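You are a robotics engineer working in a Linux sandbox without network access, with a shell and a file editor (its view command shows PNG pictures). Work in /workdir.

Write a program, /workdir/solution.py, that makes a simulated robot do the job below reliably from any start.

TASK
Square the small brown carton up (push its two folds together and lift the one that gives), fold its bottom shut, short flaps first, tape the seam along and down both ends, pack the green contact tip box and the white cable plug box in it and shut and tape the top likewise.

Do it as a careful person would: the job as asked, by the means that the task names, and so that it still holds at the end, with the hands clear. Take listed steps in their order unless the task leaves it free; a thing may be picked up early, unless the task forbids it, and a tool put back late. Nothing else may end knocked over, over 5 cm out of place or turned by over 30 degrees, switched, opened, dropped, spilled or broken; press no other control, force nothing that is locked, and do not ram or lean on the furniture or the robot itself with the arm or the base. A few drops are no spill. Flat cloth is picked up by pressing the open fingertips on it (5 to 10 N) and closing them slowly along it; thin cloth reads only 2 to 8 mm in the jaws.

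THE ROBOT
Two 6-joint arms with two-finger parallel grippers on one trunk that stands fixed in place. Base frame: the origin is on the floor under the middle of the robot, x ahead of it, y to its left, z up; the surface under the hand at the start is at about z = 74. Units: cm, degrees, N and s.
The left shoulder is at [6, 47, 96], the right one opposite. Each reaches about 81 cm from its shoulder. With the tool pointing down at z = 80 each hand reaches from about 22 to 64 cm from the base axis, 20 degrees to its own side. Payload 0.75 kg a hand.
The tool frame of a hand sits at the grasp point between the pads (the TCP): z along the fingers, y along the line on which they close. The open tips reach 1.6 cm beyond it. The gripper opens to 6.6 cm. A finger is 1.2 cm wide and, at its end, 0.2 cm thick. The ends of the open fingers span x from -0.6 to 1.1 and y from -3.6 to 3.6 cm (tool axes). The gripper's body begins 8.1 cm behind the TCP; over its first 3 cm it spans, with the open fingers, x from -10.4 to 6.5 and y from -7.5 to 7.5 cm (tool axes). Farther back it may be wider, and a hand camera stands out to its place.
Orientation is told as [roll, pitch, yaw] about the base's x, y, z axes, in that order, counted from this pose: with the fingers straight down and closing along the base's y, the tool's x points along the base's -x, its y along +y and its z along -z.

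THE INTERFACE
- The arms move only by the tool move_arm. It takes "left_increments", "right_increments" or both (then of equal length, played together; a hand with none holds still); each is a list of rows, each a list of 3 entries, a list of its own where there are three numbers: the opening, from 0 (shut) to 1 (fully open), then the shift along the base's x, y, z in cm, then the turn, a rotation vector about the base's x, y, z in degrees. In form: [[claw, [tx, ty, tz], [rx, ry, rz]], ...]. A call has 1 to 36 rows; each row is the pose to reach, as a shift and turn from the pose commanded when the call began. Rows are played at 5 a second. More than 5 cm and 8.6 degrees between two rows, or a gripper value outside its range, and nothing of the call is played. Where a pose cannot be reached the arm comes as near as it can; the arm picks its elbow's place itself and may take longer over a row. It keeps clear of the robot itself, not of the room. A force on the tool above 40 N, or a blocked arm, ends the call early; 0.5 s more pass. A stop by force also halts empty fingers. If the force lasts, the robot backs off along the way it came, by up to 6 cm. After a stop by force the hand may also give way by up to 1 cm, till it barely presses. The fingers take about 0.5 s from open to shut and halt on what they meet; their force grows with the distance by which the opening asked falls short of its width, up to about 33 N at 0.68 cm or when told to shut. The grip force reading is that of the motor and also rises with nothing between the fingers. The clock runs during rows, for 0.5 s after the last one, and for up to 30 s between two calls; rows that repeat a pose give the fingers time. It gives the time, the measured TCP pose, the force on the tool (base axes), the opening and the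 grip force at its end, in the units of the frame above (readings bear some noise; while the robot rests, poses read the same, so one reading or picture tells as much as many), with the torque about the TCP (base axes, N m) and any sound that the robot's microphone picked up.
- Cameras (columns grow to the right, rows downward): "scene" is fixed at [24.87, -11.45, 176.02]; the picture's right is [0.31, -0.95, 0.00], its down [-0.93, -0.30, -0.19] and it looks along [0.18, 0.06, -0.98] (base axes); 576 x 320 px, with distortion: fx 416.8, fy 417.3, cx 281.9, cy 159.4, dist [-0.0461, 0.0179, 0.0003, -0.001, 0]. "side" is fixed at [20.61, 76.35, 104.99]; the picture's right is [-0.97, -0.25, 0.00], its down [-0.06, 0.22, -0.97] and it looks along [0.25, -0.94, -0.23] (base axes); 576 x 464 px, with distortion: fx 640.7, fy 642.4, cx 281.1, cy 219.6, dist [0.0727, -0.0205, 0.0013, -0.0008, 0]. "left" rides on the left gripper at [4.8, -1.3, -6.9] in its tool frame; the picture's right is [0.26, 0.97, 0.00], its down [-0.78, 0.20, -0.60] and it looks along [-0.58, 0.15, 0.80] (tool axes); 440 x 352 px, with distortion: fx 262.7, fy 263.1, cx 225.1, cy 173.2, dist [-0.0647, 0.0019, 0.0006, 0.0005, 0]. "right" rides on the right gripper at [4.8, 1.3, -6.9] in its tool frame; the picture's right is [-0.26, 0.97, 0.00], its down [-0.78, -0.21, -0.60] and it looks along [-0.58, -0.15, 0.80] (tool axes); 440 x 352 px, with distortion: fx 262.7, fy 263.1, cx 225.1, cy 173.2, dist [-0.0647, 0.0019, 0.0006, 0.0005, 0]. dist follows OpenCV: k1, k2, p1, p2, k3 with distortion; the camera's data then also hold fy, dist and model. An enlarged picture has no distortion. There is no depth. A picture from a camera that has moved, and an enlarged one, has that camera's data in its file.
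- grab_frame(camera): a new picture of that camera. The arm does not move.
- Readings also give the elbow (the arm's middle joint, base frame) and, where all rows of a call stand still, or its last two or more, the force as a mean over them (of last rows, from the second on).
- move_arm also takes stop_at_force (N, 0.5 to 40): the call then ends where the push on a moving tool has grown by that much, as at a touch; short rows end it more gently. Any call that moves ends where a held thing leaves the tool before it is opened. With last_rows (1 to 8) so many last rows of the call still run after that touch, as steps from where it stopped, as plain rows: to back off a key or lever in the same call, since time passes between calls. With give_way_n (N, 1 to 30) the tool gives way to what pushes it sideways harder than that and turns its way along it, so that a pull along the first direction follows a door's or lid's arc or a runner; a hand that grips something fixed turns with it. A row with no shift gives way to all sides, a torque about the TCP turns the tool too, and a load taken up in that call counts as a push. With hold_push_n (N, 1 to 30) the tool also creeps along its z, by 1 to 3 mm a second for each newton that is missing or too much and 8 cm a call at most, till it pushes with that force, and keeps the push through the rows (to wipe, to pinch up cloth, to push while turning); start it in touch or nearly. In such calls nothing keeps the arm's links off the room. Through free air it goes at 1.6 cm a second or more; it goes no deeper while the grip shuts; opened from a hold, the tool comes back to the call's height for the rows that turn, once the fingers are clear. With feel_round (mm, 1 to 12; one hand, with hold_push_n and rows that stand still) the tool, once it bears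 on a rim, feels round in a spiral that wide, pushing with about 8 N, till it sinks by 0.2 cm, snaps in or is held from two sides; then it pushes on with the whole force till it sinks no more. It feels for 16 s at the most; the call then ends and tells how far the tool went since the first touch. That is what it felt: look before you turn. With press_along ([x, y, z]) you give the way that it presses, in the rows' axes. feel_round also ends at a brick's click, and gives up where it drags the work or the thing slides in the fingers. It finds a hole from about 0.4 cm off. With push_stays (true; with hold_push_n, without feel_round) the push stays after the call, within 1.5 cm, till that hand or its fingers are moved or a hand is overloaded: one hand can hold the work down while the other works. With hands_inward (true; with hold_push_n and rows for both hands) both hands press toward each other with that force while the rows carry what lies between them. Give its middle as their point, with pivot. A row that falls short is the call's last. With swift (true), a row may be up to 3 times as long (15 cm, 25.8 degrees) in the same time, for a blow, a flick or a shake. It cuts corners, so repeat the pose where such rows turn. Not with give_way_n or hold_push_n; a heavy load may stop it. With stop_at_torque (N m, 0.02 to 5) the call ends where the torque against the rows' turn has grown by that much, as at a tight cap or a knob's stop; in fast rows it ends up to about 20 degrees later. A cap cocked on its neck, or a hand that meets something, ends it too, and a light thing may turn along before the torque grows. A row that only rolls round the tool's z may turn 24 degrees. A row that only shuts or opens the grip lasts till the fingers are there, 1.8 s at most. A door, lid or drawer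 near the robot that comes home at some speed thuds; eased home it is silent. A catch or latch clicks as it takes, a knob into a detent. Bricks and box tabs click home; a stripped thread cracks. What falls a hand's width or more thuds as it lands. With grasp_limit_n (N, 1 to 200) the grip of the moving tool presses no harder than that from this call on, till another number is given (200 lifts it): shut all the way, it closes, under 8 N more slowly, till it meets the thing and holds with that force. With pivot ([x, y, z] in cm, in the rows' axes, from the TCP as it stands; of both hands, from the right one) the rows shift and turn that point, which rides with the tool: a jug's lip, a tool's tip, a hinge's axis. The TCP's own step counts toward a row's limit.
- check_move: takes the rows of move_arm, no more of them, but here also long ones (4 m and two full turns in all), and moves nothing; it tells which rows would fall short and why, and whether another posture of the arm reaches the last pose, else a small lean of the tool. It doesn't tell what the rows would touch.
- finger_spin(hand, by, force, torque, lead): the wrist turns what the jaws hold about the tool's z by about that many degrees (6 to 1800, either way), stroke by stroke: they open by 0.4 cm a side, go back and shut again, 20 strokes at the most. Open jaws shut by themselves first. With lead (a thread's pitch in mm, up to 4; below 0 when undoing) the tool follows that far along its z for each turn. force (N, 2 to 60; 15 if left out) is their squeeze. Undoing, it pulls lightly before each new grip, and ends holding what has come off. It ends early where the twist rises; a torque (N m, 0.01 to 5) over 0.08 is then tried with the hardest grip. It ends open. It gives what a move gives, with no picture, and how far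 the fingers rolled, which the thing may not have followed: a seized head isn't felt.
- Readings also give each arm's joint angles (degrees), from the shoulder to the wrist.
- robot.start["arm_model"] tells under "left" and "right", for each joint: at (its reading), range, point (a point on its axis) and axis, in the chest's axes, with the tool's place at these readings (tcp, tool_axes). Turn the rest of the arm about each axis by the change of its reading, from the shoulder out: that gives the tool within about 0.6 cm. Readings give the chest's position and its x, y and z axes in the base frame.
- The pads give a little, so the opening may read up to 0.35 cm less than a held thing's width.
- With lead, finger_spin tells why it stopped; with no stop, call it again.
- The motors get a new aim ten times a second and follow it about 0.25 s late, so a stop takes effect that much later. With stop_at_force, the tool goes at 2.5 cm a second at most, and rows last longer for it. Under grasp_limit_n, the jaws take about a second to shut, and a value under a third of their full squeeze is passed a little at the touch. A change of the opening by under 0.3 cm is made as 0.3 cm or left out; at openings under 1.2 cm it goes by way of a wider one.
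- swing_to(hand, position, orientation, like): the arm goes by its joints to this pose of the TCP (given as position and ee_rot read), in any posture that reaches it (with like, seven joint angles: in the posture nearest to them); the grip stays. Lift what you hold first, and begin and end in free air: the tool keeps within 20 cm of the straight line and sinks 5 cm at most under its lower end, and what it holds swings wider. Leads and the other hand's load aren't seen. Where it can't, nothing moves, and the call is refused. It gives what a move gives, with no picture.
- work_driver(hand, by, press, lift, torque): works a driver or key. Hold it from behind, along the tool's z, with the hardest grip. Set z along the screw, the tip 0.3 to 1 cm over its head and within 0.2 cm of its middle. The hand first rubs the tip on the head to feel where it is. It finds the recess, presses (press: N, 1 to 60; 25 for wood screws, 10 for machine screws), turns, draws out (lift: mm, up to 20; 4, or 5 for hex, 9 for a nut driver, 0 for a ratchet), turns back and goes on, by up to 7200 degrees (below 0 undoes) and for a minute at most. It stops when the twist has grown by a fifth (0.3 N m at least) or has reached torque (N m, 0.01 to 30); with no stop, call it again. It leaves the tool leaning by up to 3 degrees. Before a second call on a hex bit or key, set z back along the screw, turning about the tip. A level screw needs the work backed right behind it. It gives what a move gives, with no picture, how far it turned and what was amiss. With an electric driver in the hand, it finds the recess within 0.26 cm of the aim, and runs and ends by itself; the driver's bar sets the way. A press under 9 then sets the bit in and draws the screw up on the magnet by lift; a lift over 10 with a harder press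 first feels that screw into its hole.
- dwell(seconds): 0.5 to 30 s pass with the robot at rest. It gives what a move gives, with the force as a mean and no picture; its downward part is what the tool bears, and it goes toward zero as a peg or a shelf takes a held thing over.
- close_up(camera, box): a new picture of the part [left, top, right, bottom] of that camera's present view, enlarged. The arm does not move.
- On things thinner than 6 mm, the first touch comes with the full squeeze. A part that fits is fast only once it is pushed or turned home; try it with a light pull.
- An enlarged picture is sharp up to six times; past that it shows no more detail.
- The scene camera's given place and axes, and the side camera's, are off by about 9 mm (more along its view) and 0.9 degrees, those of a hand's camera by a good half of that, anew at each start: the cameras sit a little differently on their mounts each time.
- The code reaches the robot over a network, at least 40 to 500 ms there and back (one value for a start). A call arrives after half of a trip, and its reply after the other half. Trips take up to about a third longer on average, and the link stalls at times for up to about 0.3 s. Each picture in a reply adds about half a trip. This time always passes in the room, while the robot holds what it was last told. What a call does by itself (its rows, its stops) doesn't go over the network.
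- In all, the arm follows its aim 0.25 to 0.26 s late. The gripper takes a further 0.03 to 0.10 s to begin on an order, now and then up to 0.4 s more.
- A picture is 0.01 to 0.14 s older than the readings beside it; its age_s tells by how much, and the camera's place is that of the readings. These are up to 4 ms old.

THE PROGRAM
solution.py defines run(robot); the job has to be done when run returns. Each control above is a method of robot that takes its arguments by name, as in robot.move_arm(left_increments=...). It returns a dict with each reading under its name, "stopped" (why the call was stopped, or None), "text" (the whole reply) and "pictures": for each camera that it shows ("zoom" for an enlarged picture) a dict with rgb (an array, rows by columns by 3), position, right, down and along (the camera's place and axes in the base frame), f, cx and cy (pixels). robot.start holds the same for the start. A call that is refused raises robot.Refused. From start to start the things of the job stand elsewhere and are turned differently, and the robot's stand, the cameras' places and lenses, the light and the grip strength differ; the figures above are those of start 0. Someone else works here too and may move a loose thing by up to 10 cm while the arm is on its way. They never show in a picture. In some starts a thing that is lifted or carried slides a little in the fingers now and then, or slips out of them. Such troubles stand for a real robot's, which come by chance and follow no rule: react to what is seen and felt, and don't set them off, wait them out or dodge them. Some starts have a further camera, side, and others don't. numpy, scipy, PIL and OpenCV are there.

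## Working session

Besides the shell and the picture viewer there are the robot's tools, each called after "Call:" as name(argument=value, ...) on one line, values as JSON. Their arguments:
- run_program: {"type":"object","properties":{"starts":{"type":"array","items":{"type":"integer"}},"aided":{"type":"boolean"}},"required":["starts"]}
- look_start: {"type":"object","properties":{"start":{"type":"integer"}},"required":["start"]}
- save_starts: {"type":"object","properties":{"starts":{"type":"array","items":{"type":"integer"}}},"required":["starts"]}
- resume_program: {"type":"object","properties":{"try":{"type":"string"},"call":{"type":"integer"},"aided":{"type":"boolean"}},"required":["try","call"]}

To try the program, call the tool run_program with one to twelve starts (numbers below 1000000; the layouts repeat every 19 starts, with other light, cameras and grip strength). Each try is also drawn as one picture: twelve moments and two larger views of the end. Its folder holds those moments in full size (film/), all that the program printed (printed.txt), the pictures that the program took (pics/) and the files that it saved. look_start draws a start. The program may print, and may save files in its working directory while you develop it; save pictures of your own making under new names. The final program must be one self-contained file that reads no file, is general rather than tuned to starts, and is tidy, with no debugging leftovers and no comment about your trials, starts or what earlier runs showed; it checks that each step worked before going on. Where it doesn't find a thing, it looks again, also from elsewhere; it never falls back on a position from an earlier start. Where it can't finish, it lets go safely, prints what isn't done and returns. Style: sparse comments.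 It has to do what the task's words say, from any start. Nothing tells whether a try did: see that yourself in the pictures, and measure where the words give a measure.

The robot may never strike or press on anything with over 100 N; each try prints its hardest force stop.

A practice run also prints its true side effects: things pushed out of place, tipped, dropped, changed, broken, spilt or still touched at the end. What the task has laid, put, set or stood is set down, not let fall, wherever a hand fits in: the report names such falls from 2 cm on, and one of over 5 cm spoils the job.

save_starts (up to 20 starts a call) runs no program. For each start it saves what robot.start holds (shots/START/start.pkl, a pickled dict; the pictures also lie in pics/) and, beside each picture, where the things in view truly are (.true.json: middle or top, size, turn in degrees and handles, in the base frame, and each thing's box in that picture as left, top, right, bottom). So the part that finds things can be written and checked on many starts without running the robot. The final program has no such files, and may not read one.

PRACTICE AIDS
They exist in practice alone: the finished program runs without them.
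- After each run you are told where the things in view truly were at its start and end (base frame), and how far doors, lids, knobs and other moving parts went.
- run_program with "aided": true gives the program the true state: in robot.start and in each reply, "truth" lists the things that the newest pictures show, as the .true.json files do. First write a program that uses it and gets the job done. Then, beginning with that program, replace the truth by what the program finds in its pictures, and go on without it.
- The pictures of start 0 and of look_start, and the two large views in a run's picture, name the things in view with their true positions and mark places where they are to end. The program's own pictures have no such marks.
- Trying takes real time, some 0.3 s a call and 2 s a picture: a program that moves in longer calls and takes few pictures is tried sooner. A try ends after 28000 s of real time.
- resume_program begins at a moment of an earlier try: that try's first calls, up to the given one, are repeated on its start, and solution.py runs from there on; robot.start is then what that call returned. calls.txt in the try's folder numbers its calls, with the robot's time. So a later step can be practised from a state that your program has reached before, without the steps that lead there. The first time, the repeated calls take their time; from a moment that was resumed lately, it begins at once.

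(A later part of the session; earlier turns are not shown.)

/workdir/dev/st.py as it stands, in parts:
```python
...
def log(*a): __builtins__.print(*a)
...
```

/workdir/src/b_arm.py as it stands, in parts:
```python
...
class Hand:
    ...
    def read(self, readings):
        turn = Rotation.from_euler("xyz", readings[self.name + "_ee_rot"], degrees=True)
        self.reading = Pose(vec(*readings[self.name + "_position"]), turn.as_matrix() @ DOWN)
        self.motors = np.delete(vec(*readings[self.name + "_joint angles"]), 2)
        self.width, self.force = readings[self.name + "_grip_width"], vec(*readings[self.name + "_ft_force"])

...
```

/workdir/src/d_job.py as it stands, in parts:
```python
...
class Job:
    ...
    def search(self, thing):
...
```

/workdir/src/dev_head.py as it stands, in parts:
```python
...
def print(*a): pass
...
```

```bash
cd /workdir; cat src/d_job.py
```

```text
# ---------------------------------------------------------------- the job

TRIES = 6
BOXES = (GREEN_BOX, WHITE_BOX)
YAWS = {FLAT: range(-130, -49, 4), GREEN_BOX: range(-90, 90, 9), WHITE_BOX: range(-90, 90, 9),
        UPTURNED: range(-40, 41, 5), UPRIGHT: range(-40, 41, 5)}
# Angle of a short flap, and how far from its crease it is pushed.
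SHORT_STROKE = ((20, 5.5), (50, 5.3), (75, 4.6), (95, 4.2), (115, 4.7), (132, 5.8))
# The finger that folds the far flap: across the carton, and up from its rim.
LONG_STROKE = ((6.2, 11), (6.2, 5.5), (5.2, 3.5), (3.7, 1.3), (3.3, 0.3))
# The tool in the gun's own frame. Leaning so, the gripper's bracket soon stops the gun's droop.
GUN_HOLD = Pose(vec(-8, -2.8, 2.1), aim(0, 38, 180))
# The roller's way: along the carton, up from its rim, the gun's forward lean; then its push along and up, where it lays tape.
# The leans keep each push nearly in line with the handle, as the gun easily twists in the fingers.
TAPE_WAY = ((17.5, -3.7, -30, 0, 0), (15.5, -4.1, -30, 0, 0),
            *((13.5, up, -30, -6, 1) for up in (-4.1, -2.3, -0.4)),
            (14, 2.8, -20, 0, 0), (10.7, 3, 3, 0, 0),
            *((along, 1.65, 3, -2, -7) for along in (10.2, *np.arange(7.3, -11, -2))),
            (-12.7, 2.8, 28, 0, 0), (-14.4, 1.8, 65, 0, 0), (-14.3, -0.3, 65, 0, 0),
            *((-13.5, up, 65, 6, 1.5) for up in (-0.3, -1.9, -3.5)),
            (-18.5, -3, 50, 0, 0), (-19, 5, 15, 0, 0))
# The way of the handle's end when a hanging gun is laid down: ahead of and above its last place, and the fingers' lean.
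HANDLE_WAY = ((22, 31, 55), (21, 28.5, 55), (16, 27.5, 50), (10, 26, 40), (4, 22, 30), (1, 15, 15), (0, 8, 5), (0, 0, 0))
# After x, y and yaw, a standing carton's place tells its skew and the angles of these flaps.
FAR, NEAR, LEFT, RIGHT = range(4, 8)
UNFOLDED = (0, 0, 0, 0, 0)
# How far the upper end of the carton has been shut.
SLACK, BRACED, LEFT_IN, FAR_IN, NEAR_IN, TAPED = range(6)
# Hand-camera views for calibration: azimuth from the arm's own, lean, roll, distance.
SURVEY = {"left": [(-60, 55, -120, 34), (-50, 45, 165, 34), (-20, 35, -75, 34), (0, 15, -60, 28), (50, 25, 0, 34), (20, 55, -135, 34)],
          "right": [(-90, 45, -135, 34), (-30, 50, -120, 34), (-60, 0, -150, 28), (90, 45, 120, 34), (30, 55, 165, 34), (10, 40, -150, 28)]}


def looking(point, R, distance):
    """Pose from which the hand's camera sees the point between the open fingers."""
    return Pose(point - R @ (distance * vec(-0.42, 0, 0.9) + vec(4.8, 0, -6.9)), R, OPEN)


def held(droop, twist=0.0, slide=0.0, aside=0.0):
    """The tool in the frame of a gun that has moved in the fingers."""
    return Pose(GUN_HOLD.p + vec(slide, 0, aside), from_rotvec((0, droop, twist)).T @ GUN_HOLD.R)


class Job:
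    def __init__(self, robot):
        self.arms = Arms(robot)
        self.eyes = Eyes(self.arms)
        self.left, self.right = self.arms.left, self.arms.right
        self.places = {}
        self.floor = 95
        self.carton, self.folded = FLAT, SLACK
        self.box_lean = 0
        self.gun, self.gun_home, self.handle_width = GUN, None, 0
        self.gun_hold, self.gun_slant = GUN_HOLD, (0, 65, 0)

    def attempt(self, step):
        for _ in range(TRIES - 1):
            with carrying_on():
                return step()
            self.let_go()
        step()

    def withdraw(self, hand):
        hand.free()
        hand.interrupted = None
        with suppress(Trouble):
            opened = hand.at._replace(opening=max(hand.width, 3))
            self.arms.move({hand: [opened] * 3 + [backed(opened, 7)]}, 1.5)

    def let_go(self):
        """Put down what the hands carry, and take them off the work."""
        with suppress(Trouble):
            if self.left.holds in BOXES:
                self.set_box_down()
            if self.right.holds is GUN:
                self.put_gun_back()
        self.withdraw(self.right)
        self.withdraw(self.left)
        for hand in (self.right, self.left):
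            with suppress(Trouble):
                self.rest(hand)

    # ------------------------------------------------------------ looking about

    def rest(self, *hands):
        self.arms.travel({hand: Pose(vec(24, -55 * hand.side, 110), aim(0, 10), OPEN) for hand in hands}, self.floor)

    def lookouts(self, hand):
        """Views of the table: from overhead, then with the hand's camera."""
        yield self.eyes.view("scene")
        for ahead, aside in ((42, 0), (45, 20), (42, -15), (45, 40)):
            yield self.view_of(hand, vec(ahead, hand.shoulder[1] + aside * hand.side, TABLE), [10])

    def search(self, thing):
        hand = self.left if thing in BOXES else self.right
        for view in self.lookouts(hand):
            for within in (16, np.inf):
                guess = spot(view, thing, YAWS[thing], hand.shoulder, self.places.get(thing), within)
                if guess is not None:
                    place = self.eyes.locate(thing, guess, [view, self.eyes.place(self.eyes.shoot_round(thing.at(guess)))])
                    if place is not None:
                        return place
        raise Trouble(f"cannot find the {thing.name}")

    def make_out_gun(self, view):
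        """The likeliest way that the gun lies, its place, and whether that place is exact."""
        guesses = {gun: guess for gun in GUNS if (guess := spot_gun(view, gun)) is not None}
        if not guesses:
            return None, None, False
        gun = max(guesses, key=lambda gun: gun_likeness([view], gun, guesses[gun]))
        views = [view, self.eyes.place(self.eyes.shoot_round(gun.at(guesses[gun])))]
        places = {gun: place for gun in guesses if (place := self.eyes.locate(gun, guesses[gun], views)) is not None}
        guesses.update(places)
        gun = max(guesses, key=lambda gun: gun_likeness(views, gun, guesses[gun]))
        log("  gun lies", GUNS.index(gun), places.get(gun), things(self.arms.robot.truth).get("red tape gun"))
        return gun, guesses[gun], gun in places

    def find_gun(self):
        """After a fall the gun may lie any way; that takes a closer look."""
        self.rest(self.right)
        for view in self.lookouts(self.right):
            gun, place, exact = self.make_out_gun(view)
            if gun and not (exact and gun is GUN):
                middle = on_table(place, 5) - 4 * heading(place[2])
                gun, place, exact = self.make_out_gun(self.view_of(self.right, middle, (10, 25, -10, 40), 42))
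            if exact:
                self.gun, self.places[gun] = gun, place
                return
        raise Trouble("cannot find the tape gun")

    def view_of(self, hand, point, leans, distance=46, azimuths=None):
        path = hand.choose([looking(point, aim(azimuth, lean), distance)]
                           for lean in leans for azimuth in azimuths or [bearing(point - hand.shoulder)])
        self.arms.travel({hand: path}, self.floor)
        return self.eyes.view(hand.name)

    def search_sleeve(self):
        """From overhead alone a lean of its walls looks like a shift, so also look at it from the side."""
        overhead = self.eyes.view("scene")
        guesses = [spot(overhead, FLAT, YAWS[FLAT], self.right.shoulder, vec(0, 0, 0, angle), np.inf) for angle in (88, 65, 40, 8)]
        guesses = [guess for guess in guesses if guess is not None]
        for lean in (20, 5) if guesses else ():
            view = self.view_of(self.right, np.vstack(FLAT.at(guesses[0])).mean(axis=0), [lean, lean + 12])
            places = [place for guess in guesses if (place := self.eyes.locate(FLAT, guess, [overhead, view])) is not None]
            if places:
                return max(places, key=lambda place: view.agreement(FLAT, place))
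        raise Trouble("cannot find the carton")

    def glance(self, thing, *hands):
        """Bring a thing's place up to date without moving. False if it is not seen near its last place."""
        views = [self.eyes.view(hand.name) for hand in hands]
        place = self.eyes.locate(thing, self.places[thing], views) if views and thing in (GUN, *BOXES) else None
        if place is None:
            views.append(self.eyes.place(self.eyes.shoot_round(thing.at(self.places[thing]))))
            place = self.eyes.locate(thing, self.places[thing], views)
        if place is not None:
            self.places[thing] = place
        return place is not None

    def find(self, thing):
        self.rest(*(hand for hand in (self.left, self.right) if not hand.busy))
        if thing in GUNS:
            self.find_gun()
            if self.gun is not thing:
                raise Trouble("the tape gun has turned over")
            return
        if thing in BOXES:
            with suppress(Trouble):
                self.places[thing] = self.search(thing)
                return
            thing.roll_over()
        self.places[thing] = self.search_sleeve() if thing is FLAT else self.search(thing)

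    def is_held(self, thing):
        return thing is self.carton and any(hand.busy and not hand.holds for hand in (self.left, self.right))

    def look(self, thing, *hands):
        if not self.glance(thing, *hands) and not self.is_held(thing):
            self.find(thing)

    def approach(self, thing, plan):
        """Bring hands to the start of the paths that plan() gives, with the thing still where they expect it."""
        trusted, paths = False, plan()
        for _ in range(5):
            self.arms.travel(paths, self.floor)
            expected = self.places[thing]
            seen = self.glance(thing, *paths) or self.is_held(thing)
            if not seen and not trusted:
                self.find(thing)
            last, paths = paths, plan()
            stayed = all(steps_between(last[hand][0], paths[hand][0], 1.8, 6) == 1 for hand in paths)
            if stayed and (seen or trusted):
                return paths
            if seen and (np.abs(self.places[thing] - expected)[:3] < (0.4, 0.4, 1.5)).all():
                return last
            trusted = stayed
        raise Trouble(f"the {thing.name} does not stay in place")

    def survey(self):
        self.rest(self.left, self.right)
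        self.places = {}
        self.places = {thing: self.search(thing) for thing in (FLAT, *BOXES)}
        if not self.calibrate():
            raise Trouble("the hands' cameras do not agree with the overhead one")
        self.places[FLAT] = vec(*self.places[FLAT], 2)
        self.find(GUN)
        self.rest(self.left, self.right)
        self.lay_out()

    def calibrate(self):
        shots = [self.eyes.shoot_round(thing.at(place)) for thing, place in self.places.items()]
        flat, along = on_table(self.places[FLAT]), heading(self.places[FLAT][2])
        middles = {self.left: (flat - 12 * along + sum(on_table(self.places[box]) for box in BOXES)) / 3,
                   self.right: flat + 8.5 * along}
        for hand, middle in middles.items():
            for azimuth, lean, roll, distance in SURVEY[hand.name]:
                R = aim(bearing(middle - hand.shoulder) + hand.side * azimuth, lean, hand.side * roll)
                pose = looking(middle, R, distance)
                pose = shifted(pose, max(88 - hand.lowest(pose), 0) * Z)
                for _ in range(8):
                    excess = hand.stretch(pose) - np.clip(hand.stretch(pose), 22, 59.5)
                    pose = shifted(pose, 2 * np.sign(excess) * heading(bearing(hand.shoulder - middle)))
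                if hand.plan([pose])[0] > 3:
                    self.arms.travel({hand: pose}, 88)
                    shots.append(self.eyes.shoot(hand.name))
            self.rest(hand)
        agreed = self.eyes.calibrate(shots, self.places)
        self.left.restart()
        self.right.restart()
        return agreed

    def lay_out(self):
        """Choose where on the table each stage of the work is done."""
        view = self.eyes.view("scene")
        colours = view.from_above(TABLE)
        taken = view.fill([solid for thing in (FLAT, *BOXES) for solid in thing.at(self.places[thing])])
        covered = cv2.dilate(sample(taken.astype(np.uint8), view.project(MAP + TABLE * Z)), np.ones((7, 7), np.uint8)) > 0
        top = blobs(closed(colours.blue | covered, 7), 7)[0]
        middle = top[:, (MAP[0, :, 1] > -45) & (MAP[0, :, 1] < 25)]
        self.edge = np.percentile(MAP[middle.argmax(axis=0), 0, 0][middle.any(axis=0)], 30)
        self.free = (top | colours.white) & (MAP[..., 0] > self.edge + 1) & (MAP[..., 0] < max(self.edge + 37, 59))

        x = max(44, self.edge + 12)
        gun_side = np.vstack(GUN.at(self.places[GUN]))[:, 1].max()
        in_reach = self.left.shoulder[1] - 5.6 - np.sqrt(57 ** 2 - (x - self.left.shoulder[0]) ** 2)
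        self.flat_place = vec(x, max(gun_side + 48, in_reach) - 12, -90)
        x = max(39, self.edge + 11)
        self.work_place = vec(x, -15, -68)
        self.tape_place = vec(x, 0.35 * (x - 39) - 16, -48)
        self.pack_place = vec(x, self.left.shoulder[1] - np.sqrt(60 ** 2 - (x - self.left.shoulder[0]) ** 2), -80)

    # ------------------------------------------------------------ moving things about

    def carried(self, thing, pose, target):
        """Where a pose on a thing gets to when the thing goes to the target place."""
        place = self.places[thing]
        turn = rot(Z, target[2] - place[2])
        return Pose(on_table(target) + turn @ (pose.p - on_table(place)), turn @ pose.R)

    def drag(self, hand, thing, plan, opening, above=5):
        """Press the fingertips on a thing and slide it; plan() gives the point to press and the places to pass."""
        def paths():
            point, places = plan()
            touches = (by_tip(point, aim(bearing(point - hand.shoulder), *slant))
                       for slant in ((0, 0), (10, 0), (20, 90), (27, 90))[:2 if opening else 4])
            return {hand: hand.choose([shifted(touch, above * Z, opening), touch, *(self.carried(thing, touch, place) for place in places)]
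                                      for touch in touches)}

        def weight(pose):
            """The arm is much stiffer close to its shoulder, so there it gets less to press with."""
            return -np.interp(np.linalg.norm((pose.p - hand.shoulder)[:2]), (32, 52), (2.5, 7)) * Z

        _, touch, *way = self.approach(thing, paths)[hand]
        end = plan()[1][-1]
        self.arms.move({hand: shifted(touch, Z)}, 1.5)
        self.arms.move({hand: touch}, 0.5, push={hand: (weight(touch), TIP * Z)})
        probe("touch" + F())
        for pose in way:
            self.arms.move({hand: pose}, 1.5, push={hand: (3 * unit(pose.p - hand.goal.p) + weight(pose), TIP * Z)})
        probe("drag" + F())
        self.arms.move({hand: [shifted(way[-1], up * Z) for up in (0, above + 1)]})
        self.places[thing][:3] = end
        self.look(thing)

    def box_grips(self, box, place, leans):
        return [Pose(on_table(place, box.size[2] - 0.9), aim(yaw, lean), OPEN) for lean in leans
                for yaw in sorted((place[2], place[2] + 180), key=lambda yaw: abs(wrap(yaw + 35)))]

    def off_carton(self, points):
        """How far points keep from the standing carton."""
        if self.carton is FLAT:
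            return np.inf
        place = self.places[self.carton]
        return (np.abs((points - on_table(place)) @ rot(Z, place[2])) - UPTURNED.size / vec(2, 2, 0.9)).max(axis=-1).min()

    def pick_box(self, box, leans):
        """Take a box by its long sides and lift it."""
        hand = self.left

        def paths():
            grips = sorted(self.box_grips(box, self.places[box], leans), key=lambda grip: -min(self.off_carton(grip.p + OUTLINE @ grip.R.T), 2.5))
            return [[shifted(grip, 8 * Z), grip] for grip in grips]

        def nearer():
            top, axis = on_table(self.places[box], box.size[2]), heading(self.places[box][2])
            shift = 6 * heading(bearing(hand.shoulder - top))
            return top + np.sign(axis @ shift) * (box.size[0] / 2 - 2) * axis, [self.places[box] + shift]

        for _ in range(6):
            if max(hand.plan(path)[0] for path in paths()) < 4:
                self.drag(hand, box, nearer, 0)
                continue
            grip = self.approach(box, lambda: {hand: hand.choose(paths(), 6)})[hand][1]
            self.arms.move({hand: shifted(grip, 3 * Z)})
            self.arms.settle(hand)
            self.arms.move({hand: grip}, 1.0)
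            width = self.arms.grip(hand, 0) if hand.at.p[2] - grip.p[2] < 1.3 else 0
            probe(f"gripped {width}")
            if abs(width - box.size[1]) < 0.5:
                hand.take(box, 2, np.zeros(3), (box.at(self.places[box])[0] - hand.at.p) @ grip.R)
                self.box_lean = np.degrees(np.arccos(min(-grip.R[2, 2], 1)))
                self.arms.move({hand: shifted(grip, 8 * Z)})
                return
            if abs(width - box.size[2]) < 0.4:
                box.roll_over()
            self.arms.grip(hand, OPEN)
            self.arms.move({hand: shifted(grip, 8 * Z)})
        raise Trouble(f"cannot take hold of the {box.name}")

    def rooms_for(self, box, others, lean=20):
        """Places where a box is out of the way and easy to pack from, the nearest first."""
        flat = FLAT.at(self.places[FLAT]) if self.carton is FLAT else []
        swept = np.vstack(flat + FLAT.at(self.flat_place))
        squaring = Thing("", "", block((-18, 30), (-14, 14), (0,)), block((-29, 0), (-4.5, 4.5), (0,)),
                         block((-24, -16), (-8, 8), (0,))).at(self.flat_place)
        carton = UPRIGHT.at((*self.pack_place, *UNFOLDED))
        taken = ~self.free | footprint([*flat, *others], 1.0)
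        needed = footprint([swept, *squaring, drum(17, (0,)) + on_table(self.work_place), *carton], 1.0)
        tall = footprint(carton, 2.0) | (MAP[..., 0] < PLATFORM[0] + 3)
        x, y, yaw = self.places[box]
        moves = np.hypot(MAP[..., 0] - x, MAP[..., 1] - y)
        width = box.size[1] / 2
        options = []
        for turned in (yaw, *range(-90, 90, 15)):
            grip = self.box_grips(box, (0, 0, turned), [lean])[0]
            reach = np.linalg.norm(MAP + grip.p - WRIST * grip.R[:, 2] - self.left.shoulder, axis=2)
            needs = Thing("", "", box.solids[0], block((-2, 2), (-width - 1.7, width + 1.7), (0,))).at((0, 0, turned))
            cost = moves + abs(wrap(turned - yaw, 180)) / 20 + 1000 * (reach > 58) + 400 * (MAP[..., 1] > 42)
            cost += 400 * share(3 * taken + needed, stencil(needs, 0.4)) + 200 * share(tall, stencil([grip.p + OUTLINE[:8] @ grip.R.T]))
            options.append((cost.min(), vec(*MAP.reshape(-1, 3)[cost.argmin()][:2], turned)))
        options.sort(key=lambda option: option[0])
        return [room for cost, room in options if cost < options[0][0] + 20]

    def parking(self, box, lean=20):
        """The long white box has the first choice of room."""
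        if box is WHITE_BOX:
            return self.rooms_for(box, GREEN_BOX.at(self.places[GREEN_BOX]), lean)
        return self.rooms_for(box, WHITE_BOX.at(self.places[WHITE_BOX]) + WHITE_BOX.at(self.rooms_for(WHITE_BOX, [])[0]), lean)

    def set_box_down(self):
        """Park the box in hand, or else put it back where it was."""
        hand, box = self.left, self.left.holds
        grips = [grip for room in (*self.parking(box, self.box_lean), self.places[box]) for grip in self.box_grips(box, room, [self.box_lean])]
        above, down = hand.choose(([shifted(grip, (TABLE + up - hand.lowest(grip)) * Z) for up in (6, -0.2)] for grip in grips), 3)
        self.arms.travel({hand: [above, down]}, 82 if self.carton is FLAT else self.floor)
        self.arms.press({hand: down._replace(opening=0)}, speed=1.0)
        hand.free()
        self.arms.grip(hand, OPEN)
        self.arms.move({hand: above})
        self.places[box] = vec(*down.p[:2], bearing(down.R[:, 1]) - 90)
        self.look(box, hand)

    def clear_boxes(self):
        for box in BOXES * 3:
            miss = self.parking(box)[0] - self.places[box]
            if np.linalg.norm(miss[:2]) > 1.5 or abs(wrap(miss[2], 180)) > 20:
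                self.pick_box(box, (20, 28, 12, 35, 42, 0))
                self.set_box_down()
        self.rest(self.left)

    # ------------------------------------------------------------ squaring up

    def slide_flat(self):
        def plan():
            """A flat only turns under the fingertips while it slides, so a short way is made longer."""
            start, end = self.places[FLAT][:3], self.flat_place
            first, last = (on_table(place, 1.1) + 9.5 * heading(place[2]) for place in (start, end))
            lacking = np.clip(abs(end[2] - start[2]) - np.linalg.norm(last - first), 0, 10)
            return first, [(start + end) / 2 - lacking / 2 * X, end]

        for ease in (1, 1, 1, 1.5, 2, 2.5):
            if (np.abs(self.places[FLAT][:3] - self.flat_place) < ease * vec(1.8, 1.5, 5)).all():
                return
            self.drag(self.right, FLAT, plan, OPEN, 4 + 17 * sin(self.places[FLAT][3]))
        raise Trouble("cannot slide the flat carton into place")

    def at_near_fold(self, angle, back=0.0, up=0.0):
        """The left fingertips stand on the table against the lower layer, and lean away as the wall rises."""
        x, y, yaw = self.places[FLAT][:3]
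        lean = np.interp(angle, (35, 80), (13, 50))
        corner = on_table((x, y), up + 1.2 * sin(lean)) - (12.07 + back) * heading(yaw)
        return Pose(corner - aim(yaw, lean) @ vec(-0.6, 0, TIP), aim(yaw, lean), 4.0)

    def far_fold(self, angle):
        x, y, yaw = self.places[FLAT][:3]
        return on_table((x, y), 0.7 + 17 * sin(angle)) + (12.4 + 17 * cos(angle)) * heading(yaw)

    def over_far_fold(self, angle, back=0.0, up=0.0):
        """The right fingers overhang the fold, so that they push its upper layer."""
        yaw = self.places[FLAT][2]
        R = aim(yaw + 180, np.interp(angle, (10, 60), (-14, -22)))
        return Pose(self.far_fold(angle) + back * heading(yaw) + (up + 0.3 - angle / 150) * Z - R @ vec(-0.6, 0, 0.8), R, 5.0)

    def round_far_fold(self, angle, back=0.0, up=0.0, gap=0.0):
        """One right finger lies behind the fold, or a gap away from it; the other comes to bear on the top wall."""
        yaw = self.places[FLAT][2]
        R = aim(yaw + 180, 38, 90)
        depth, opening = (np.interp(angle, (35, 80), ends) for ends in ((1.3, 2.2), (6, 3.6)))
        tip = self.far_fold(angle) - depth * (Z + heading(yaw) / np.tan(np.radians(max(angle, 52))))
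        return Pose(tip + back * heading(yaw) + up * Z + R @ vec(0, (opening - gap) / 2 * np.sign(R[2, 1]), -TIP), R, opening + gap)

    def squeeze(self, angle, far_pose):
        """Push the two folds together. Returns how far the right hand got beyond its goal."""
        along = heading(self.places[FLAT][2])
        force = np.interp(angle, (30, 50, 90), (12, 9, 5))
        down = np.interp(angle, (0, 90), (0, 5))
        push = {self.left: (0.7 * force * along - 4 * Z, TIP * Z), self.right: (-force * along - down * Z, TIP * Z)}
        self.arms.press({self.left: self.at_near_fold(angle), self.right: far_pose}, push)
        probe(f"{angle:.0f} {F()}", True)
        return (far_pose.p - self.right.at.p) @ along

    def raise_walls(self, far_hand, angles):
        """Lift the far fold while squeezing. Returns the angle reached."""
        reached = self.places[FLAT][3]
        for angle in angles:
            if self.squeeze(angle, far_hand(angle)) < -1.7:
                break
            reached = angle
        return reached

    def set_stop(self, angle):
        """Stand the left fingertips just short of the near fold; the carton will slide up to them."""
        self.arms.move({self.left: self.at_near_fold(angle, 0.8, 1)})
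        self.arms.settle(self.left)
        self.places[FLAT][:2] -= 0.8 * heading(self.places[FLAT][2])[:2]
        self.arms.move({self.left: [self.at_near_fold(angle)] * 2}, 0.5, push={self.left: (-4 * Z, TIP * Z)})

    def break_open(self):
        left, right, near, far = self.left, self.right, self.at_near_fold, self.over_far_fold
        self.slide_flat()
        self.approach(FLAT, lambda: {left: [near(0, 2, 5), near(0), near(80)], right: [far(0, 3, 5), far(0), far(80)]})
        self.arms.move({right: far(0, 1.2, 1)})
        self.arms.settle(right)
        self.arms.move({right: far(0, 1.2)}, 0.6)
        self.set_stop(0)
        slack = 0
        for _ in range(3):
            beyond = self.squeeze(2, far(2, -slack))
            if beyond < 0.3:
                break
            slack += beyond
        reached = self.raise_walls(lambda angle: far(angle, -slack), (8, 18, 32, 55, 74))
        rest = max(2, reached - 55)
        self.arms.move({right: [far(angle, 0.3 - slack) for angle in np.linspace(reached, rest, 4)] + [far(rest, 4, 1), far(rest, 6, 6)]}, 1.2)
        self.arms.move({left: [near(reached, 1, 0.5), near(reached, 4, 6)]})
        self.places[FLAT] = vec(*self.places[FLAT][:3], rest)

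    def bend_over(self):
        """Take the walls well past square, as far as they go; the creases spring back to square."""
        left, right, near, far = self.left, self.right, self.at_near_fold, self.round_far_fold

        def paths():
            angle = self.places[FLAT][3]
            return {left: [near(angle, 4, 5), near(angle), near(90)], right: [far(angle, 4, 5), far(angle), far(90), far(138)]}

        if self.places[FLAT][3] < 45 and abs(self.places[FLAT][1] - self.flat_place[1]) > 6:
            self.slide_flat()
        self.approach(FLAT, paths)
        angle = self.places[FLAT][3]
        self.set_stop(angle)
        self.arms.move({right: [far(angle, 3), far(angle)]}, 1.2)
        if self.raise_walls(far, [step for step in (22, 40, 57, 70, 80, 89) if step > angle + 2] + [97]) > 90 and right.at.p[2] > right.goal.p[2] - 1.6:
            right.busy = True
            self.arms.press({right: far(98, gap=0.8)}, {right: (-2 * heading(self.places[FLAT][2]) - 11 * Z, TIP * Z)})
            probe("gap" + F(), True)
            self.arms.move({left: [near(90, 4, 2), near(90, 17, 5)]})
            for angle, force in ((107, 10), (120, 7), (130, 6), (138, 8)):
                self.arms.press({right: far(angle, gap=0.8)}, {right: (-force * Z, TIP * Z)})
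                probe("over" + F(), True)
                if angle < 110 and right.at.p[2] < right.goal.p[2] - 1.4:
                    break
            self.arms.call("dwell", seconds=8)
            self.arms.move({right: [far(back, 0.5, 0.6, 0.8) for back in (120, 100, 90, 90) if back < angle]}, 1.0)
            right.free()
            self.places[FLAT][3] = 88
        self.arms.press({left: backed(left.goal, 3), right: backed(right.goal, 8, OPEN)})

    def square_up(self):
        for _ in range(TRIES):
            self.look(FLAT, self.right)
            if self.places[FLAT][3] > 84:
                return
            if self.places[FLAT][3] < 10:
                self.break_open()
            else:
                self.bend_over()
            probe("free", True)
        raise Trouble("cannot square the carton up")
```

```bash
cd /workdir; cat src/dev_head.py; cat dev/final.py; cat dev/b.py; ls; ls runs 2>/dev/null | tail -3
```

```text
# ---- dev
import json, pickle, base64, time, traceback, zlib
np.set_printoptions(precision=2, suppress=True, linewidth=200)
CAP=1250
MOCK=globals().get('MOCK',False)
def print(*a): pass
def log(*a):
    open('log.txt','a').write(' '.join(f'{x:.2f}' if isinstance(x,(float,np.floating)) else str(x) for x in a)+'\n')
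class Spy:
    "counts calls, logs odd replies"
    def __init__(s,robot,n=0): s.r=robot; s.n=n; s.cap=n+CAP; s.start=robot.start; s.Refused=robot.Refused; s.truth=robot.start.get('truth'); s.last={}
    def __getattr__(s,name):
        if name.startswith('__'): raise AttributeError(name)
        def f(**kw):
            try: r=getattr(s.r,name)(**kw)
            except s.r.Refused as e:
                log('  refused',name,str(e)[:200]); s.n+=1; raise
            s.n+=1
            if s.n>s.cap: raise RuntimeError('too many calls')
            if r.get('truth'): s.truth=r['truth']
            if name in('move_arm','swing_to','dwell'):
                s.last=r
                extra=[l for l in r['text'].split('\n') if l and not l.startswith(('clock','left_','right_','chest','left joints','right joints','stops so far'))]
                if extra and not MOCK: log('  >>',s.n,' | '.join(extra)[:200])
            return r
        return f
def things(t):
    if isinstance(t,dict): t=t.get('things',t)
    return {x['name'].replace('small brown carton','c').replace(' bottom flap','B').replace(' top flap','T').replace(' wall','W').replace('c ','').strip():x for x in t or []}
def tell(t,skip=('bus bar','shirt','cloth','leaflet','box','gun','rag','towel','inside')):
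    T=things(t); W=[T[n]['now'] if n!='backW' else 180-T[n]['now'] for n in ('leftW','rightW','backW') if n in T]
    return (f'W{W[0]:.1f} ' if W else '')+' '.join(f"{n}:{x['now']:.0f}" if 'now' in x else f"{n}:{x.get('centre',x.get('top'))} y{x.get('yaw')} t{x.get('tilt')}" for n,x in sorted(T.items()) if not any(k in n for k in skip) and abs(x.get('now',2))>1.5 and n[-1]!='W')
JOB=None
def errs(h): return f"{h.name[0]}{h.at.p-h.goal.p}"
def probe(tag,pic=False,cam='scene'):
    r=JOB.arms.robot
    if pic: r.grab_frame(camera=cam)
    log('  ',r.n,tag,errs(JOB.left),errs(JOB.right),tell(r.truth) if pic else '')
_travel=Arms.travel
def _travel2(self,paths,*a,**k):
    _travel(self,paths,*a,**k)
    for h in paths:
        d=np.abs(h.q-h.motors-h.offsets).max()
        if d>8: log('  !! posture',self.robot.n,h.name,h.q,h.motors)
Arms.travel=_travel2
_cal=Eyes.calibrate
def _cal2(self,shots,places):
    pickle.dump({'shots':[(s[0],{k:v for k,v in s[1].__dict__.items() if k!='colours'},s[2]) for s in shots],'places':list(places.values())},open('cal.pkl','wb'))
    ok=_cal(self,shots,places); log('  cal',ok,len(shots),self.arms.left.offsets,self.arms.right.offsets); return ok
Eyes.calibrate=_cal2
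TN={'flat carton':'c','carton':'c','tape gun':'red tape gun'}
_loc=Eyes.locate
def true_place(thing,truth):
    T=things(truth); t=T.get(TN.get(thing.name,thing.name))
    if not t or 'centre' not in t: return None
    c=vec(*t['centre'])
    if thing is GUN: c=c+rot(Z,t['yaw'])@vec(3.45,1.07,0)
    if isinstance(thing,Carton):
        W=[T[n]['now'] if n!='backW' else 180-T[n]['now'] for n in ('leftW','rightW','backW') if n in T] or [90]
        c=c+8.68*heading(t['yaw']+(W[0] if thing is UPTURNED else -90))
    return vec(c[0],c[1],t['yaw'])
def _loc2(self,thing,guess,views,*a,**k):
    p=_loc(self,thing,guess,views,*a,**k); t=true_place(thing,self.arms.robot.truth); e=''
    if t is not None and p is not None: e=np.r_[p[:2]-t[:2],wrap(p[2]-t[2],180)].round(1)
    if not MOCK and (isinstance(thing,Carton) or thing is GUN or p is None):
        pickle.dump((thing.name,thing.size[2],guess,[{k:v for k,v in w.__dict__.items() if k!='colours'} for w in views],self.arms.robot.truth),open(f'loc_{self.arms.robot.n}.pkl','wb'))
    log('  see',self.arms.robot.n,thing.name[:5],len(views),p.round(1) if p is not None else f'None near {guess.round()}',e); return p
Eyes.locate=_loc2
NAMED={n:v for n,v in globals().items() if isinstance(v,Thing)}|{f'EDGE{i}':g for i,g in enumerate(GUNS_ON_EDGE)}
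class _P(pickle.Pickler):
    def persistent_id(s,o):
        if isinstance(o,Thing): return ('T',next(n for n,v in NAMED.items() if v is o),None)
        if isinstance(o,Pose): return ('P',pickle.dumps(tuple(o)),None)
class _U(pickle.Unpickler):
    def persistent_load(s,i): return NAMED[i[1]] if i[0]=='T' else Pose(*pickle.loads(i[1]))
def dump(job):
    import io
    o=job.eyes.overhead[1]; o={k:(v[:1,:1] if k=='rgb' else v) for k,v in o.__dict__.items() if k!='colours'}
    d={k:v for k,v in job.__dict__.items() if k not in('arms','eyes','left','right')}
    f=io.BytesIO(); _P(f).dump(([h.__dict__ for h in (job.left,job.right)],(job.eyes.corrections,job.eyes.calibrated),o,d,job.arms.robot.n,job.arms.rips,[b.size for b in BOXES])); return zlib.compress(f.getvalue())
def undump(b):
    import io
    return _U(io.BytesIO(zlib.decompress(b))).load()
def restore(robot,b):
    hs,cor,o,d,n,rips,sizes=undump(b); job=Job.__new__(Job); job.gun=GUN; job.flaps_knocked=False; job.__dict__.update(d); job.gun_slant=(0,65,0)
    for bx,s in zip(BOXES,sorted(sizes,key=lambda s:s[0])): bx.__init__(bx.name,bx.colour,*s)
    A=job.arms=Arms.__new__(Arms); A.robot=Spy(robot,n); A.rips=rips
    for x in hs:
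        h=Hand.__new__(Hand); h.__dict__.update(x); setattr(A,h.name,h); setattr(job,h.name,h)
    E=job.eyes=Eyes.__new__(Eyes); E.arms=A; E.corrections,E.calibrated=cor; v=View.__new__(View); v.__dict__.update(o); E.overhead=('scene',v,None); return job
def mark(name):
    JOB.arms.robot.dwell(seconds=0.5)
    open(f'state_{name}.bin','wb').write(dump(JOB)); log('MARK',name,JOB.arms.robot.n)
def pick(robot):
    S=robot.start
    if 'arm_model' in S and S.get('clock',0)==0: return next((p for p in PLANS if not p[1]),PLANS[0])
    def far(p):
        hs,_,o,*_=undump(base64.b64decode(p[1]))
        if 'left_joint angles' in S: return sum(np.abs(np.delete(S[h['name']+'_joint angles'],2)-h['motors']).sum() for h in hs)
        c=vec(*next(iter(S['pictures'].values()))['position']); return min(np.linalg.norm(c-o['position']),*(np.linalg.norm(c-h['reading'][0]) for h in hs))
    return min((p for p in PLANS if p[1]),key=far)
def run(robot):
    global JOB,STATE
    STEPS,STATE=pick(robot)
    JOB=restore(robot,base64.b64decode(STATE)) if STATE else Job(Spy(robot))
    try:
        for i,s in enumerate(STEPS):
            eval(s if "(" in s else f"attempt({s})",globals(),{n:getattr(JOB,n) for n in dir(JOB)})
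            mark(''.join(c for c in s if c.isalnum() or c=='_')+('T' if JOB.carton is UPRIGHT and s not in('pack','turn_upright') else ''))
            if s=='survey': log('  lay',JOB.edge,JOB.flat_place,JOB.work_place,JOB.pack_place)
    except Exception as e: log('FAILED',traceback.format_exc()[-500:] if not isinstance(e,Trouble) else str(e)+' @ '+'>'.join(f.name for f in traceback.extract_tb(e.__traceback__)[2:]))
if MOCK:
    def _sq(self):
        if self.places[FLAT][3]<80: self.break_open(); self.bend_over()
    Job.square_up=_sq
    def _cb(self):
        for b in BOXES*2: self.places[b]=self.parking(b)[0]
        for i,b in ((6,GREEN_BOX),(7,WHITE_BOX)): w=self.arms.robot.r.world; w[i]=(b.at(self.places[b])[0],w[i][1])
    Job.mock_clear=_cb
    def _sg(self,v): self.gun_hold=held(11,0,0); return True
    _fg=Job.find_gun
    Job.find_gun=lambda self: self.rest(self.right) if GUN in self.places else _fg(self)
    Job.see_hold=_sg
    _ro=Job.roll
    def _ro2(self,*a):
        old=Hand.at; Hand.at=property(lambda s:s.goal)
        try: _ro(self,*a)
        finally: Hand.at=old
    Job.roll=_ro2
    Job.tape_contrast=lambda self,*a:np.array([1.])
    Job.check_level=lambda self,*a:None
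    def _so(self,c):
        if c in self.places: self.carton=c; self.rest(self.left,self.right)
        return self.carton is c
    Job.stands_open=_so
    _PK=set(); _pb=Job.pack_box
    def _pb2(self,b,t): _pb(self,b,t); _PK.add(b)
    Job.pack_box=_pb2; Job.is_packed=lambda self,b: b in _PK
    _call=Arms.call
    def _call2(self,c,**k): self.rips+=1; return _call(self,c,**k)
    Arms.call=_call2
    _gl=Job.glance
    Job.glance=lambda self,thing,*h: _gl(self,thing,*h) if thing in BOXES and not STATE else True
    _se=Job.search; Job.search_sleeve=lambda self: self.places[FLAT]
    Job.search=lambda self,thing: self.places[thing] if thing in self.places and (STATE or thing is not FLAT and thing not in BOXES) else _se(self,thing)
_play=Arms.play
def _play2(self,rows):
    try: return _play(self,rows)
    finally:
        t=self.robot.last.get('stopped') or ''
        if 'blocked' in t or 'force' in t:
            i=int((re.findall(r'row (\d+)',t) or [1])[0])-1
            for h in rows: log('  stoplag',h.name,i,len(rows[h]),rows[h][min(i,len(rows[h])-1)].p-h.reading.p,h.at.p,h.motors.round())
Arms.play=_play2
def F():
    r=JOB.arms.robot.last or JOB.arms.robot.start; return f" F l{vec(*r['left_ft_force']).round()} r{vec(*r['right_ft_force']).round()}"
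def rec(tag=''):
    r=JOB.arms.robot.last
    for h in (JOB.left,JOB.right):
        q=h.solve(h.command,h.motors)
        if q is not None: open('dq.txt','a').write(json.dumps([h.name,str(tag),(q-h.motors).tolist(),h.motors.tolist(),list(r[h.name+'_ft_force']),list(r[h.name+'_moment']),h.lag.tolist()])+'\n')
def gshow(tag,cam='scene'):
    r=JOB.arms.robot; h=JOB.right; F_=F(); r.grab_frame(camera=cam); T=things(r.truth); g=T.get('red tape gun')
    if MOCK or not g or 'centre' not in g: log('  ',r.n,tag,errs(h),F_); return
    C=vec(*g['centre']); H=vec(*g['handles'][0]); G=h.at.R@GUN_HOLD.R.T; d=vec(9.35,1.65,0.1)
    def f(x):
        M=Rotation.from_rotvec(x).as_matrix()@G; e=[*((M@d-(C-H))/0.06),(np.degrees(np.arccos(M[2,2]))-g['tilt'])/0.4,*(G.T@x/vec(.02,.2,.2))]
        e.append(np.hypot(M[0,0],M[1,0])*wrap(bearing(M[:,0])-g['yaw'])/0.4); return e
    x=least_squares(f,np.zeros(3)).x; M=Rotation.from_rotvec(x).as_matrix()@G; P=H+M@vec(23.15,-3.3,0)
    c=true_place(JOB.carton,r.truth) if 'c' in T else JOB.places[JOB.carton]
    if JOB.carton is UPRIGHT: pass
    yaw=c[2]+180*round((JOB.places[JOB.carton][2]-c[2])/180)
    log('  ',r.n,tag,'roller',((P-on_table(c,JOB.carton.size[2]))@rot(Z,yaw)).round(1),'dev',(G.T@np.degrees(x)).round(),'e',(h.at.p-h.goal.p).round(1),'w',h.width,'c',c.round(1),'lag',(h.command.p-h.reading.p).round(1))
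def cshow(tag):
    r=JOB.arms.robot; f=F(); r.grab_frame(camera='scene'); T=things(r.truth); c=T.get('c',{})
    log('  ',r.n,tag,errs(JOB.left),errs(JOB.right),f,c.get('centre'),c.get('yaw'),c.get('tilt'))
#!/usr/bin/env python3
"""final.py [out]: build the finished program (no dev code)"""
import glob,os,re,sys,ast,subprocess
os.chdir('/workdir')
text=''.join(open(f).read() for f in sorted(glob.glob('src/[a-z]_*.py')))
DEV=('probe','log','gshow','cshow')
drop=set()
for n in ast.walk(ast.parse(text)):
    if isinstance(n,ast.Expr) and isinstance(n.value,ast.Call) and getattr(n.value.func,'id','') in DEV:
        drop|=set(range(n.lineno,n.end_lineno+1))
L=[l for i,l in enumerate(text.split('\n'),1) if i not in drop and not l.endswith('# dev')]
text=re.sub(r'\n{4,}','\n\n\n','\n'.join(L)).rstrip()+'\n'
ast.parse(text)
out=sys.argv[1] if len(sys.argv)>1 else 'solution.py'
open(out,'w').write(text); print(out,text.count('\n'),'lines')
for w in ('truth','pickle','probe','traceback','open(','contrasts'):
    for l in text.split('\n'):
        if re.search(r'(?<![\w.])'+re.escape(w),l): print('!!',l)
#!/usr/bin/env python3
"""b.py 'steps' | 'steps@run:mark' ...  ('...' in steps = the rest of the job); -m also dry-runs"""
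import sys,base64,glob,os,subprocess
os.chdir('/workdir')

exec(open('dev/order.py').read())
args=[a for a in sys.argv[1:] if a!='-m']
head=''.join(open(f).read() for f in sorted(glob.glob('src/[a-z]_*.py'))+['src/dev_head.py']+glob.glob('/tmp/extra.py'))
def expand(steps,mark):
    o=[]; i=NAMES.index(mark)+1 if mark else 0
    for s in steps.split():
        if s=='...': o+=ALL[i:]
        elif s.startswith('..'): j=NAMES.index(s[2:])+1; o+=ALL[i:j]; i=j
        else: o.append(s)
    return o
plans=[]
for a in args:
    steps,_,at=a.partition('@'); state=None; st=0; mark=None
    if at:
        run,mark=at.split(':'); d=glob.glob('runs/'+run.replace('/','_start'))[0]; state=base64.b64encode(open(f'{d}/state_{mark}.bin','rb').read())
        print('resume',d[5:],[l for l in open(d+'/log.txt') if l.startswith('MARK '+mark+' ')][-1].split()[2]); st=int(d.split('start')[1])
    plans.append((expand(steps,mark if mark in NAMES else None),state,st))
if '-m' in sys.argv:
    for p in plans:
        open('solution.py','w').write(head+f'PLANS = {[p[:2]]}\n')
        out=subprocess.run(['python3','dev/mock.py',str(p[2]%19)],capture_output=True,text=True); L=[l[:220] for l in (out.stdout+out.stderr).splitlines() if l and not l.startswith(('  ','MARK'))]
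        print('\n'.join(L[:3]+L[3:][-6:]))
open('solution.py','w').write(head+f'PLANS = {[p[:2] for p in plans]}\n'); subprocess.run(['python3','-m','py_compile','solution.py'])
__pycache__
dev
m1.png
m2.png
pics
runs
shots
solution.py
src
start0
106_start859928
106_start921490
106_start923837
```

```bash
cd /workdir; cat > /tmp/w01.py <<'E'
import glob,re,numpy as np
out=[]
for d in sorted(glob.glob('runs/10[0-6]_start*')):
    try: L=open(d+'/log.txt').read().split('\n')
    except: continue
    for i,l in enumerate(L):
        if '(17.5, -3.7)' in l:
            n=int(l.split()[0])
            rips=[x for x in L[max(0,i-4):i] if x.startswith('  >>') and int(x.split()[1])>=n-2]
            e=re.search(r' e \[(.*?)\]',l)
            e=np.array(e[1].split(),float) if e else np.zeros(3)
            r=re.search(r'roller \[(.*?)\]',l)
            out.append((np.linalg.norm(e),d[5:],n,e,r[1] if r else '',[x[:80] for x in rips]))
out.sort(key=lambda x:-x[0])
print(len(out))
for o in out[:12]: print(o)
print('with sounds')
for o in out:
    if o[-1]: print(o)
E
python3 /tmp/w01.py; grep -n -A14 "(17.5, -3.7)" runs/106_start921490/log.txt | tail -22 | cut -c1-220; cat dev/st.py
```

```text
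54
(np.float64(2.1748563170931545), '106_start921490', 617, array([ 0.7, -1. ,  1.8]), '13.8 -1.1 -8.8', ['  >> 616 heard: rip'])
(np.float64(1.307669683062202), '105_start60', 350, array([ 0.1,  0.1, -1.3]), '15.5  0.2 -5.6', [])
(np.float64(1.3), '105_start60', 831, array([-0. , -0. , -1.3]), '15.3  0.  -5.3', [])
(np.float64(1.2083045973594573), '105_start60', 532, array([ 0.1,  0.1, -1.2]), '15.6 -0.  -5.3', [])
(np.float64(1.2041594578792296), '106_start318253', 624, array([-0.1,  0. , -1.2]), '15.3 -0.  -4.7', [])
(np.float64(1.1090536506409419), '105_start60', 943, array([ 0.1,  0.1, -1.1]), '15.5  0.1 -4.8', [])
(np.float64(1.1090536506409419), '106_start775809', 616, array([-0.1, -0.1, -1.1]), '15.4 -0.1 -5. ', [])
(np.float64(1.1), '105_start58', 607, array([ 0. , -0. , -1.1]), '15.5  0.1 -4.8', [])
(np.float64(1.019803902718557), '105_start65', 335, array([ 0.2,  0. , -1. ]), '15.7 -0.2 -5. ', [])
(np.float64(1.0099504938362078), '106_start579992', 628, array([-0.1,  0.1, -1. ]), '15.4 -0.2 -4.4', [])
(np.float64(1.004987562112089), '106_start318253', 321, array([ 0.1, -0. , -1. ]), '15.6  0.2 -4.7', [])
(np.float64(1.004987562112089), '106_start579992', 323, array([ 0. ,  0.1, -1. ]), '15.8  0.2 -4.6', [])
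with sounds
(np.float64(2.1748563170931545), '106_start921490', 617, array([ 0.7, -1. ,  1.8]), '13.8 -1.1 -8.8', ['  >> 616 heard: rip'])
120-  >> 324 heard: rip
121-   325 (10.2, 1.65, 0, array([0., 0., 0.])) roller [ 9.7 -0.1  1.7] dev [-0.  5.  1.] e [-0.3  0.1 -0.1] w 2.18 c [ 42.2 -14.8 132. ] lag [-0.4  0.2  0.7]
122-  >> 326 heard: rip
123-   327 (np.float64(7.3), 1.65, np.float64(0.1), array([ 0.3, -0.2,  0. ])) roller [7.1 0.3 1.7] dev [-1.  6.  1.] e [-0.4  0.2  0. ] w 2.18 c [ 42.1 -14.8 132. ] lag [-0.4  0.1  0.6]
124-  >> 328 heard: rip
125-   329 (np.float64(5.3), 1.65, np.float64(0.0), array([ 0.4, -0.3,  0. ])) roller [5.1 0.4 1.7] dev [-1.  6.  0.] e [-0.3  0.2 -0. ] w 2.18 c [ 42.1 -14.8 132. ] lag [-0.4  0.   0.7]
--
255:   617 (17.5, -3.7) roller [13.8 -1.1 -8.8] dev [ 0.  5. -1.] e [ 0.7 -1.   1.8] w 2.16 c [ 42.8 -14.2 132. ] lag [-0.6  1.3  0.9]
256-   620 (15.5, 9) roller [13.8 -1.  -8.8] dev [-1.  6. -4.] e [ 0.2 -0.1  0.2] w 2.24 c [ 40.7 -12.  131. ] lag [-1.3  1.4 -1.6]
257-   622 (13.5, -4.1, 0, array([0., 0., 0.])) roller [13.9 -1.  -8.9] dev [-1.  6. -4.] e [-0.7  1.1 -0.1] w 2.24 c [ 38.   -9.4 131. ] lag [-1.   1.3  0.3]
258-   624 (13.5, -4.1, np.float64(1.3), array([-0.1, -0.1, -0.2])) roller [13.8 -0.8 -8.9] dev [-1.  6. -3.] e [-0.5  0.5  0.6] w 2.21 c [ 37.9  -9.4 131. ] lag [-1.3  1.9 -0.5]
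259-  RETRY the roller has left the seam tape>lay_tape>roll
260-  >> 626 heard: snap
261-  see 637 tape  2 [ 67.8 -58.7  -6.6] 
262-  see 637 tape  2 [ 67.9 -59.   18.4] 
263-  see 637 tape  2 [ 67.8 -59.4  16.2] 
264-  see 637 tape  2 [ 66.  -58.  -39.2] 
265-  see 637 tape  2 [  65.6  -53.2 -159.4] 
266-  gun lies 2 [ 67.79 -59.42  16.22] None
267-  see 640 tape  2 [ 67.6 -58.8  -6.1] [-0.8 -0.5 -0.1]
268-  see 640 tape  2 [ 67.9 -59.   15.5] [ 3.1 -0.  21.5]
269-  see 640 tape  2 None near [ 66. -62.   4.] 
"""exec: gives job(run, mark) restored offline"""
import sys,pickle,glob,os
os.chdir('/workdir')
exec(''.join(open(f).read() for f in sorted(glob.glob('src/[a-z]_*.py'))+['src/dev_head.py']))
def log(*a): __builtins__.print(*a)
P=__builtins__.print
class _R:
    start={}; Refused=Exception
def job(run,mark):
    global JOB
    JOB=restore(_R(),open(f"runs/{run.replace('/','_start')}/state_{mark}.bin",'rb').read()); return JOB
```

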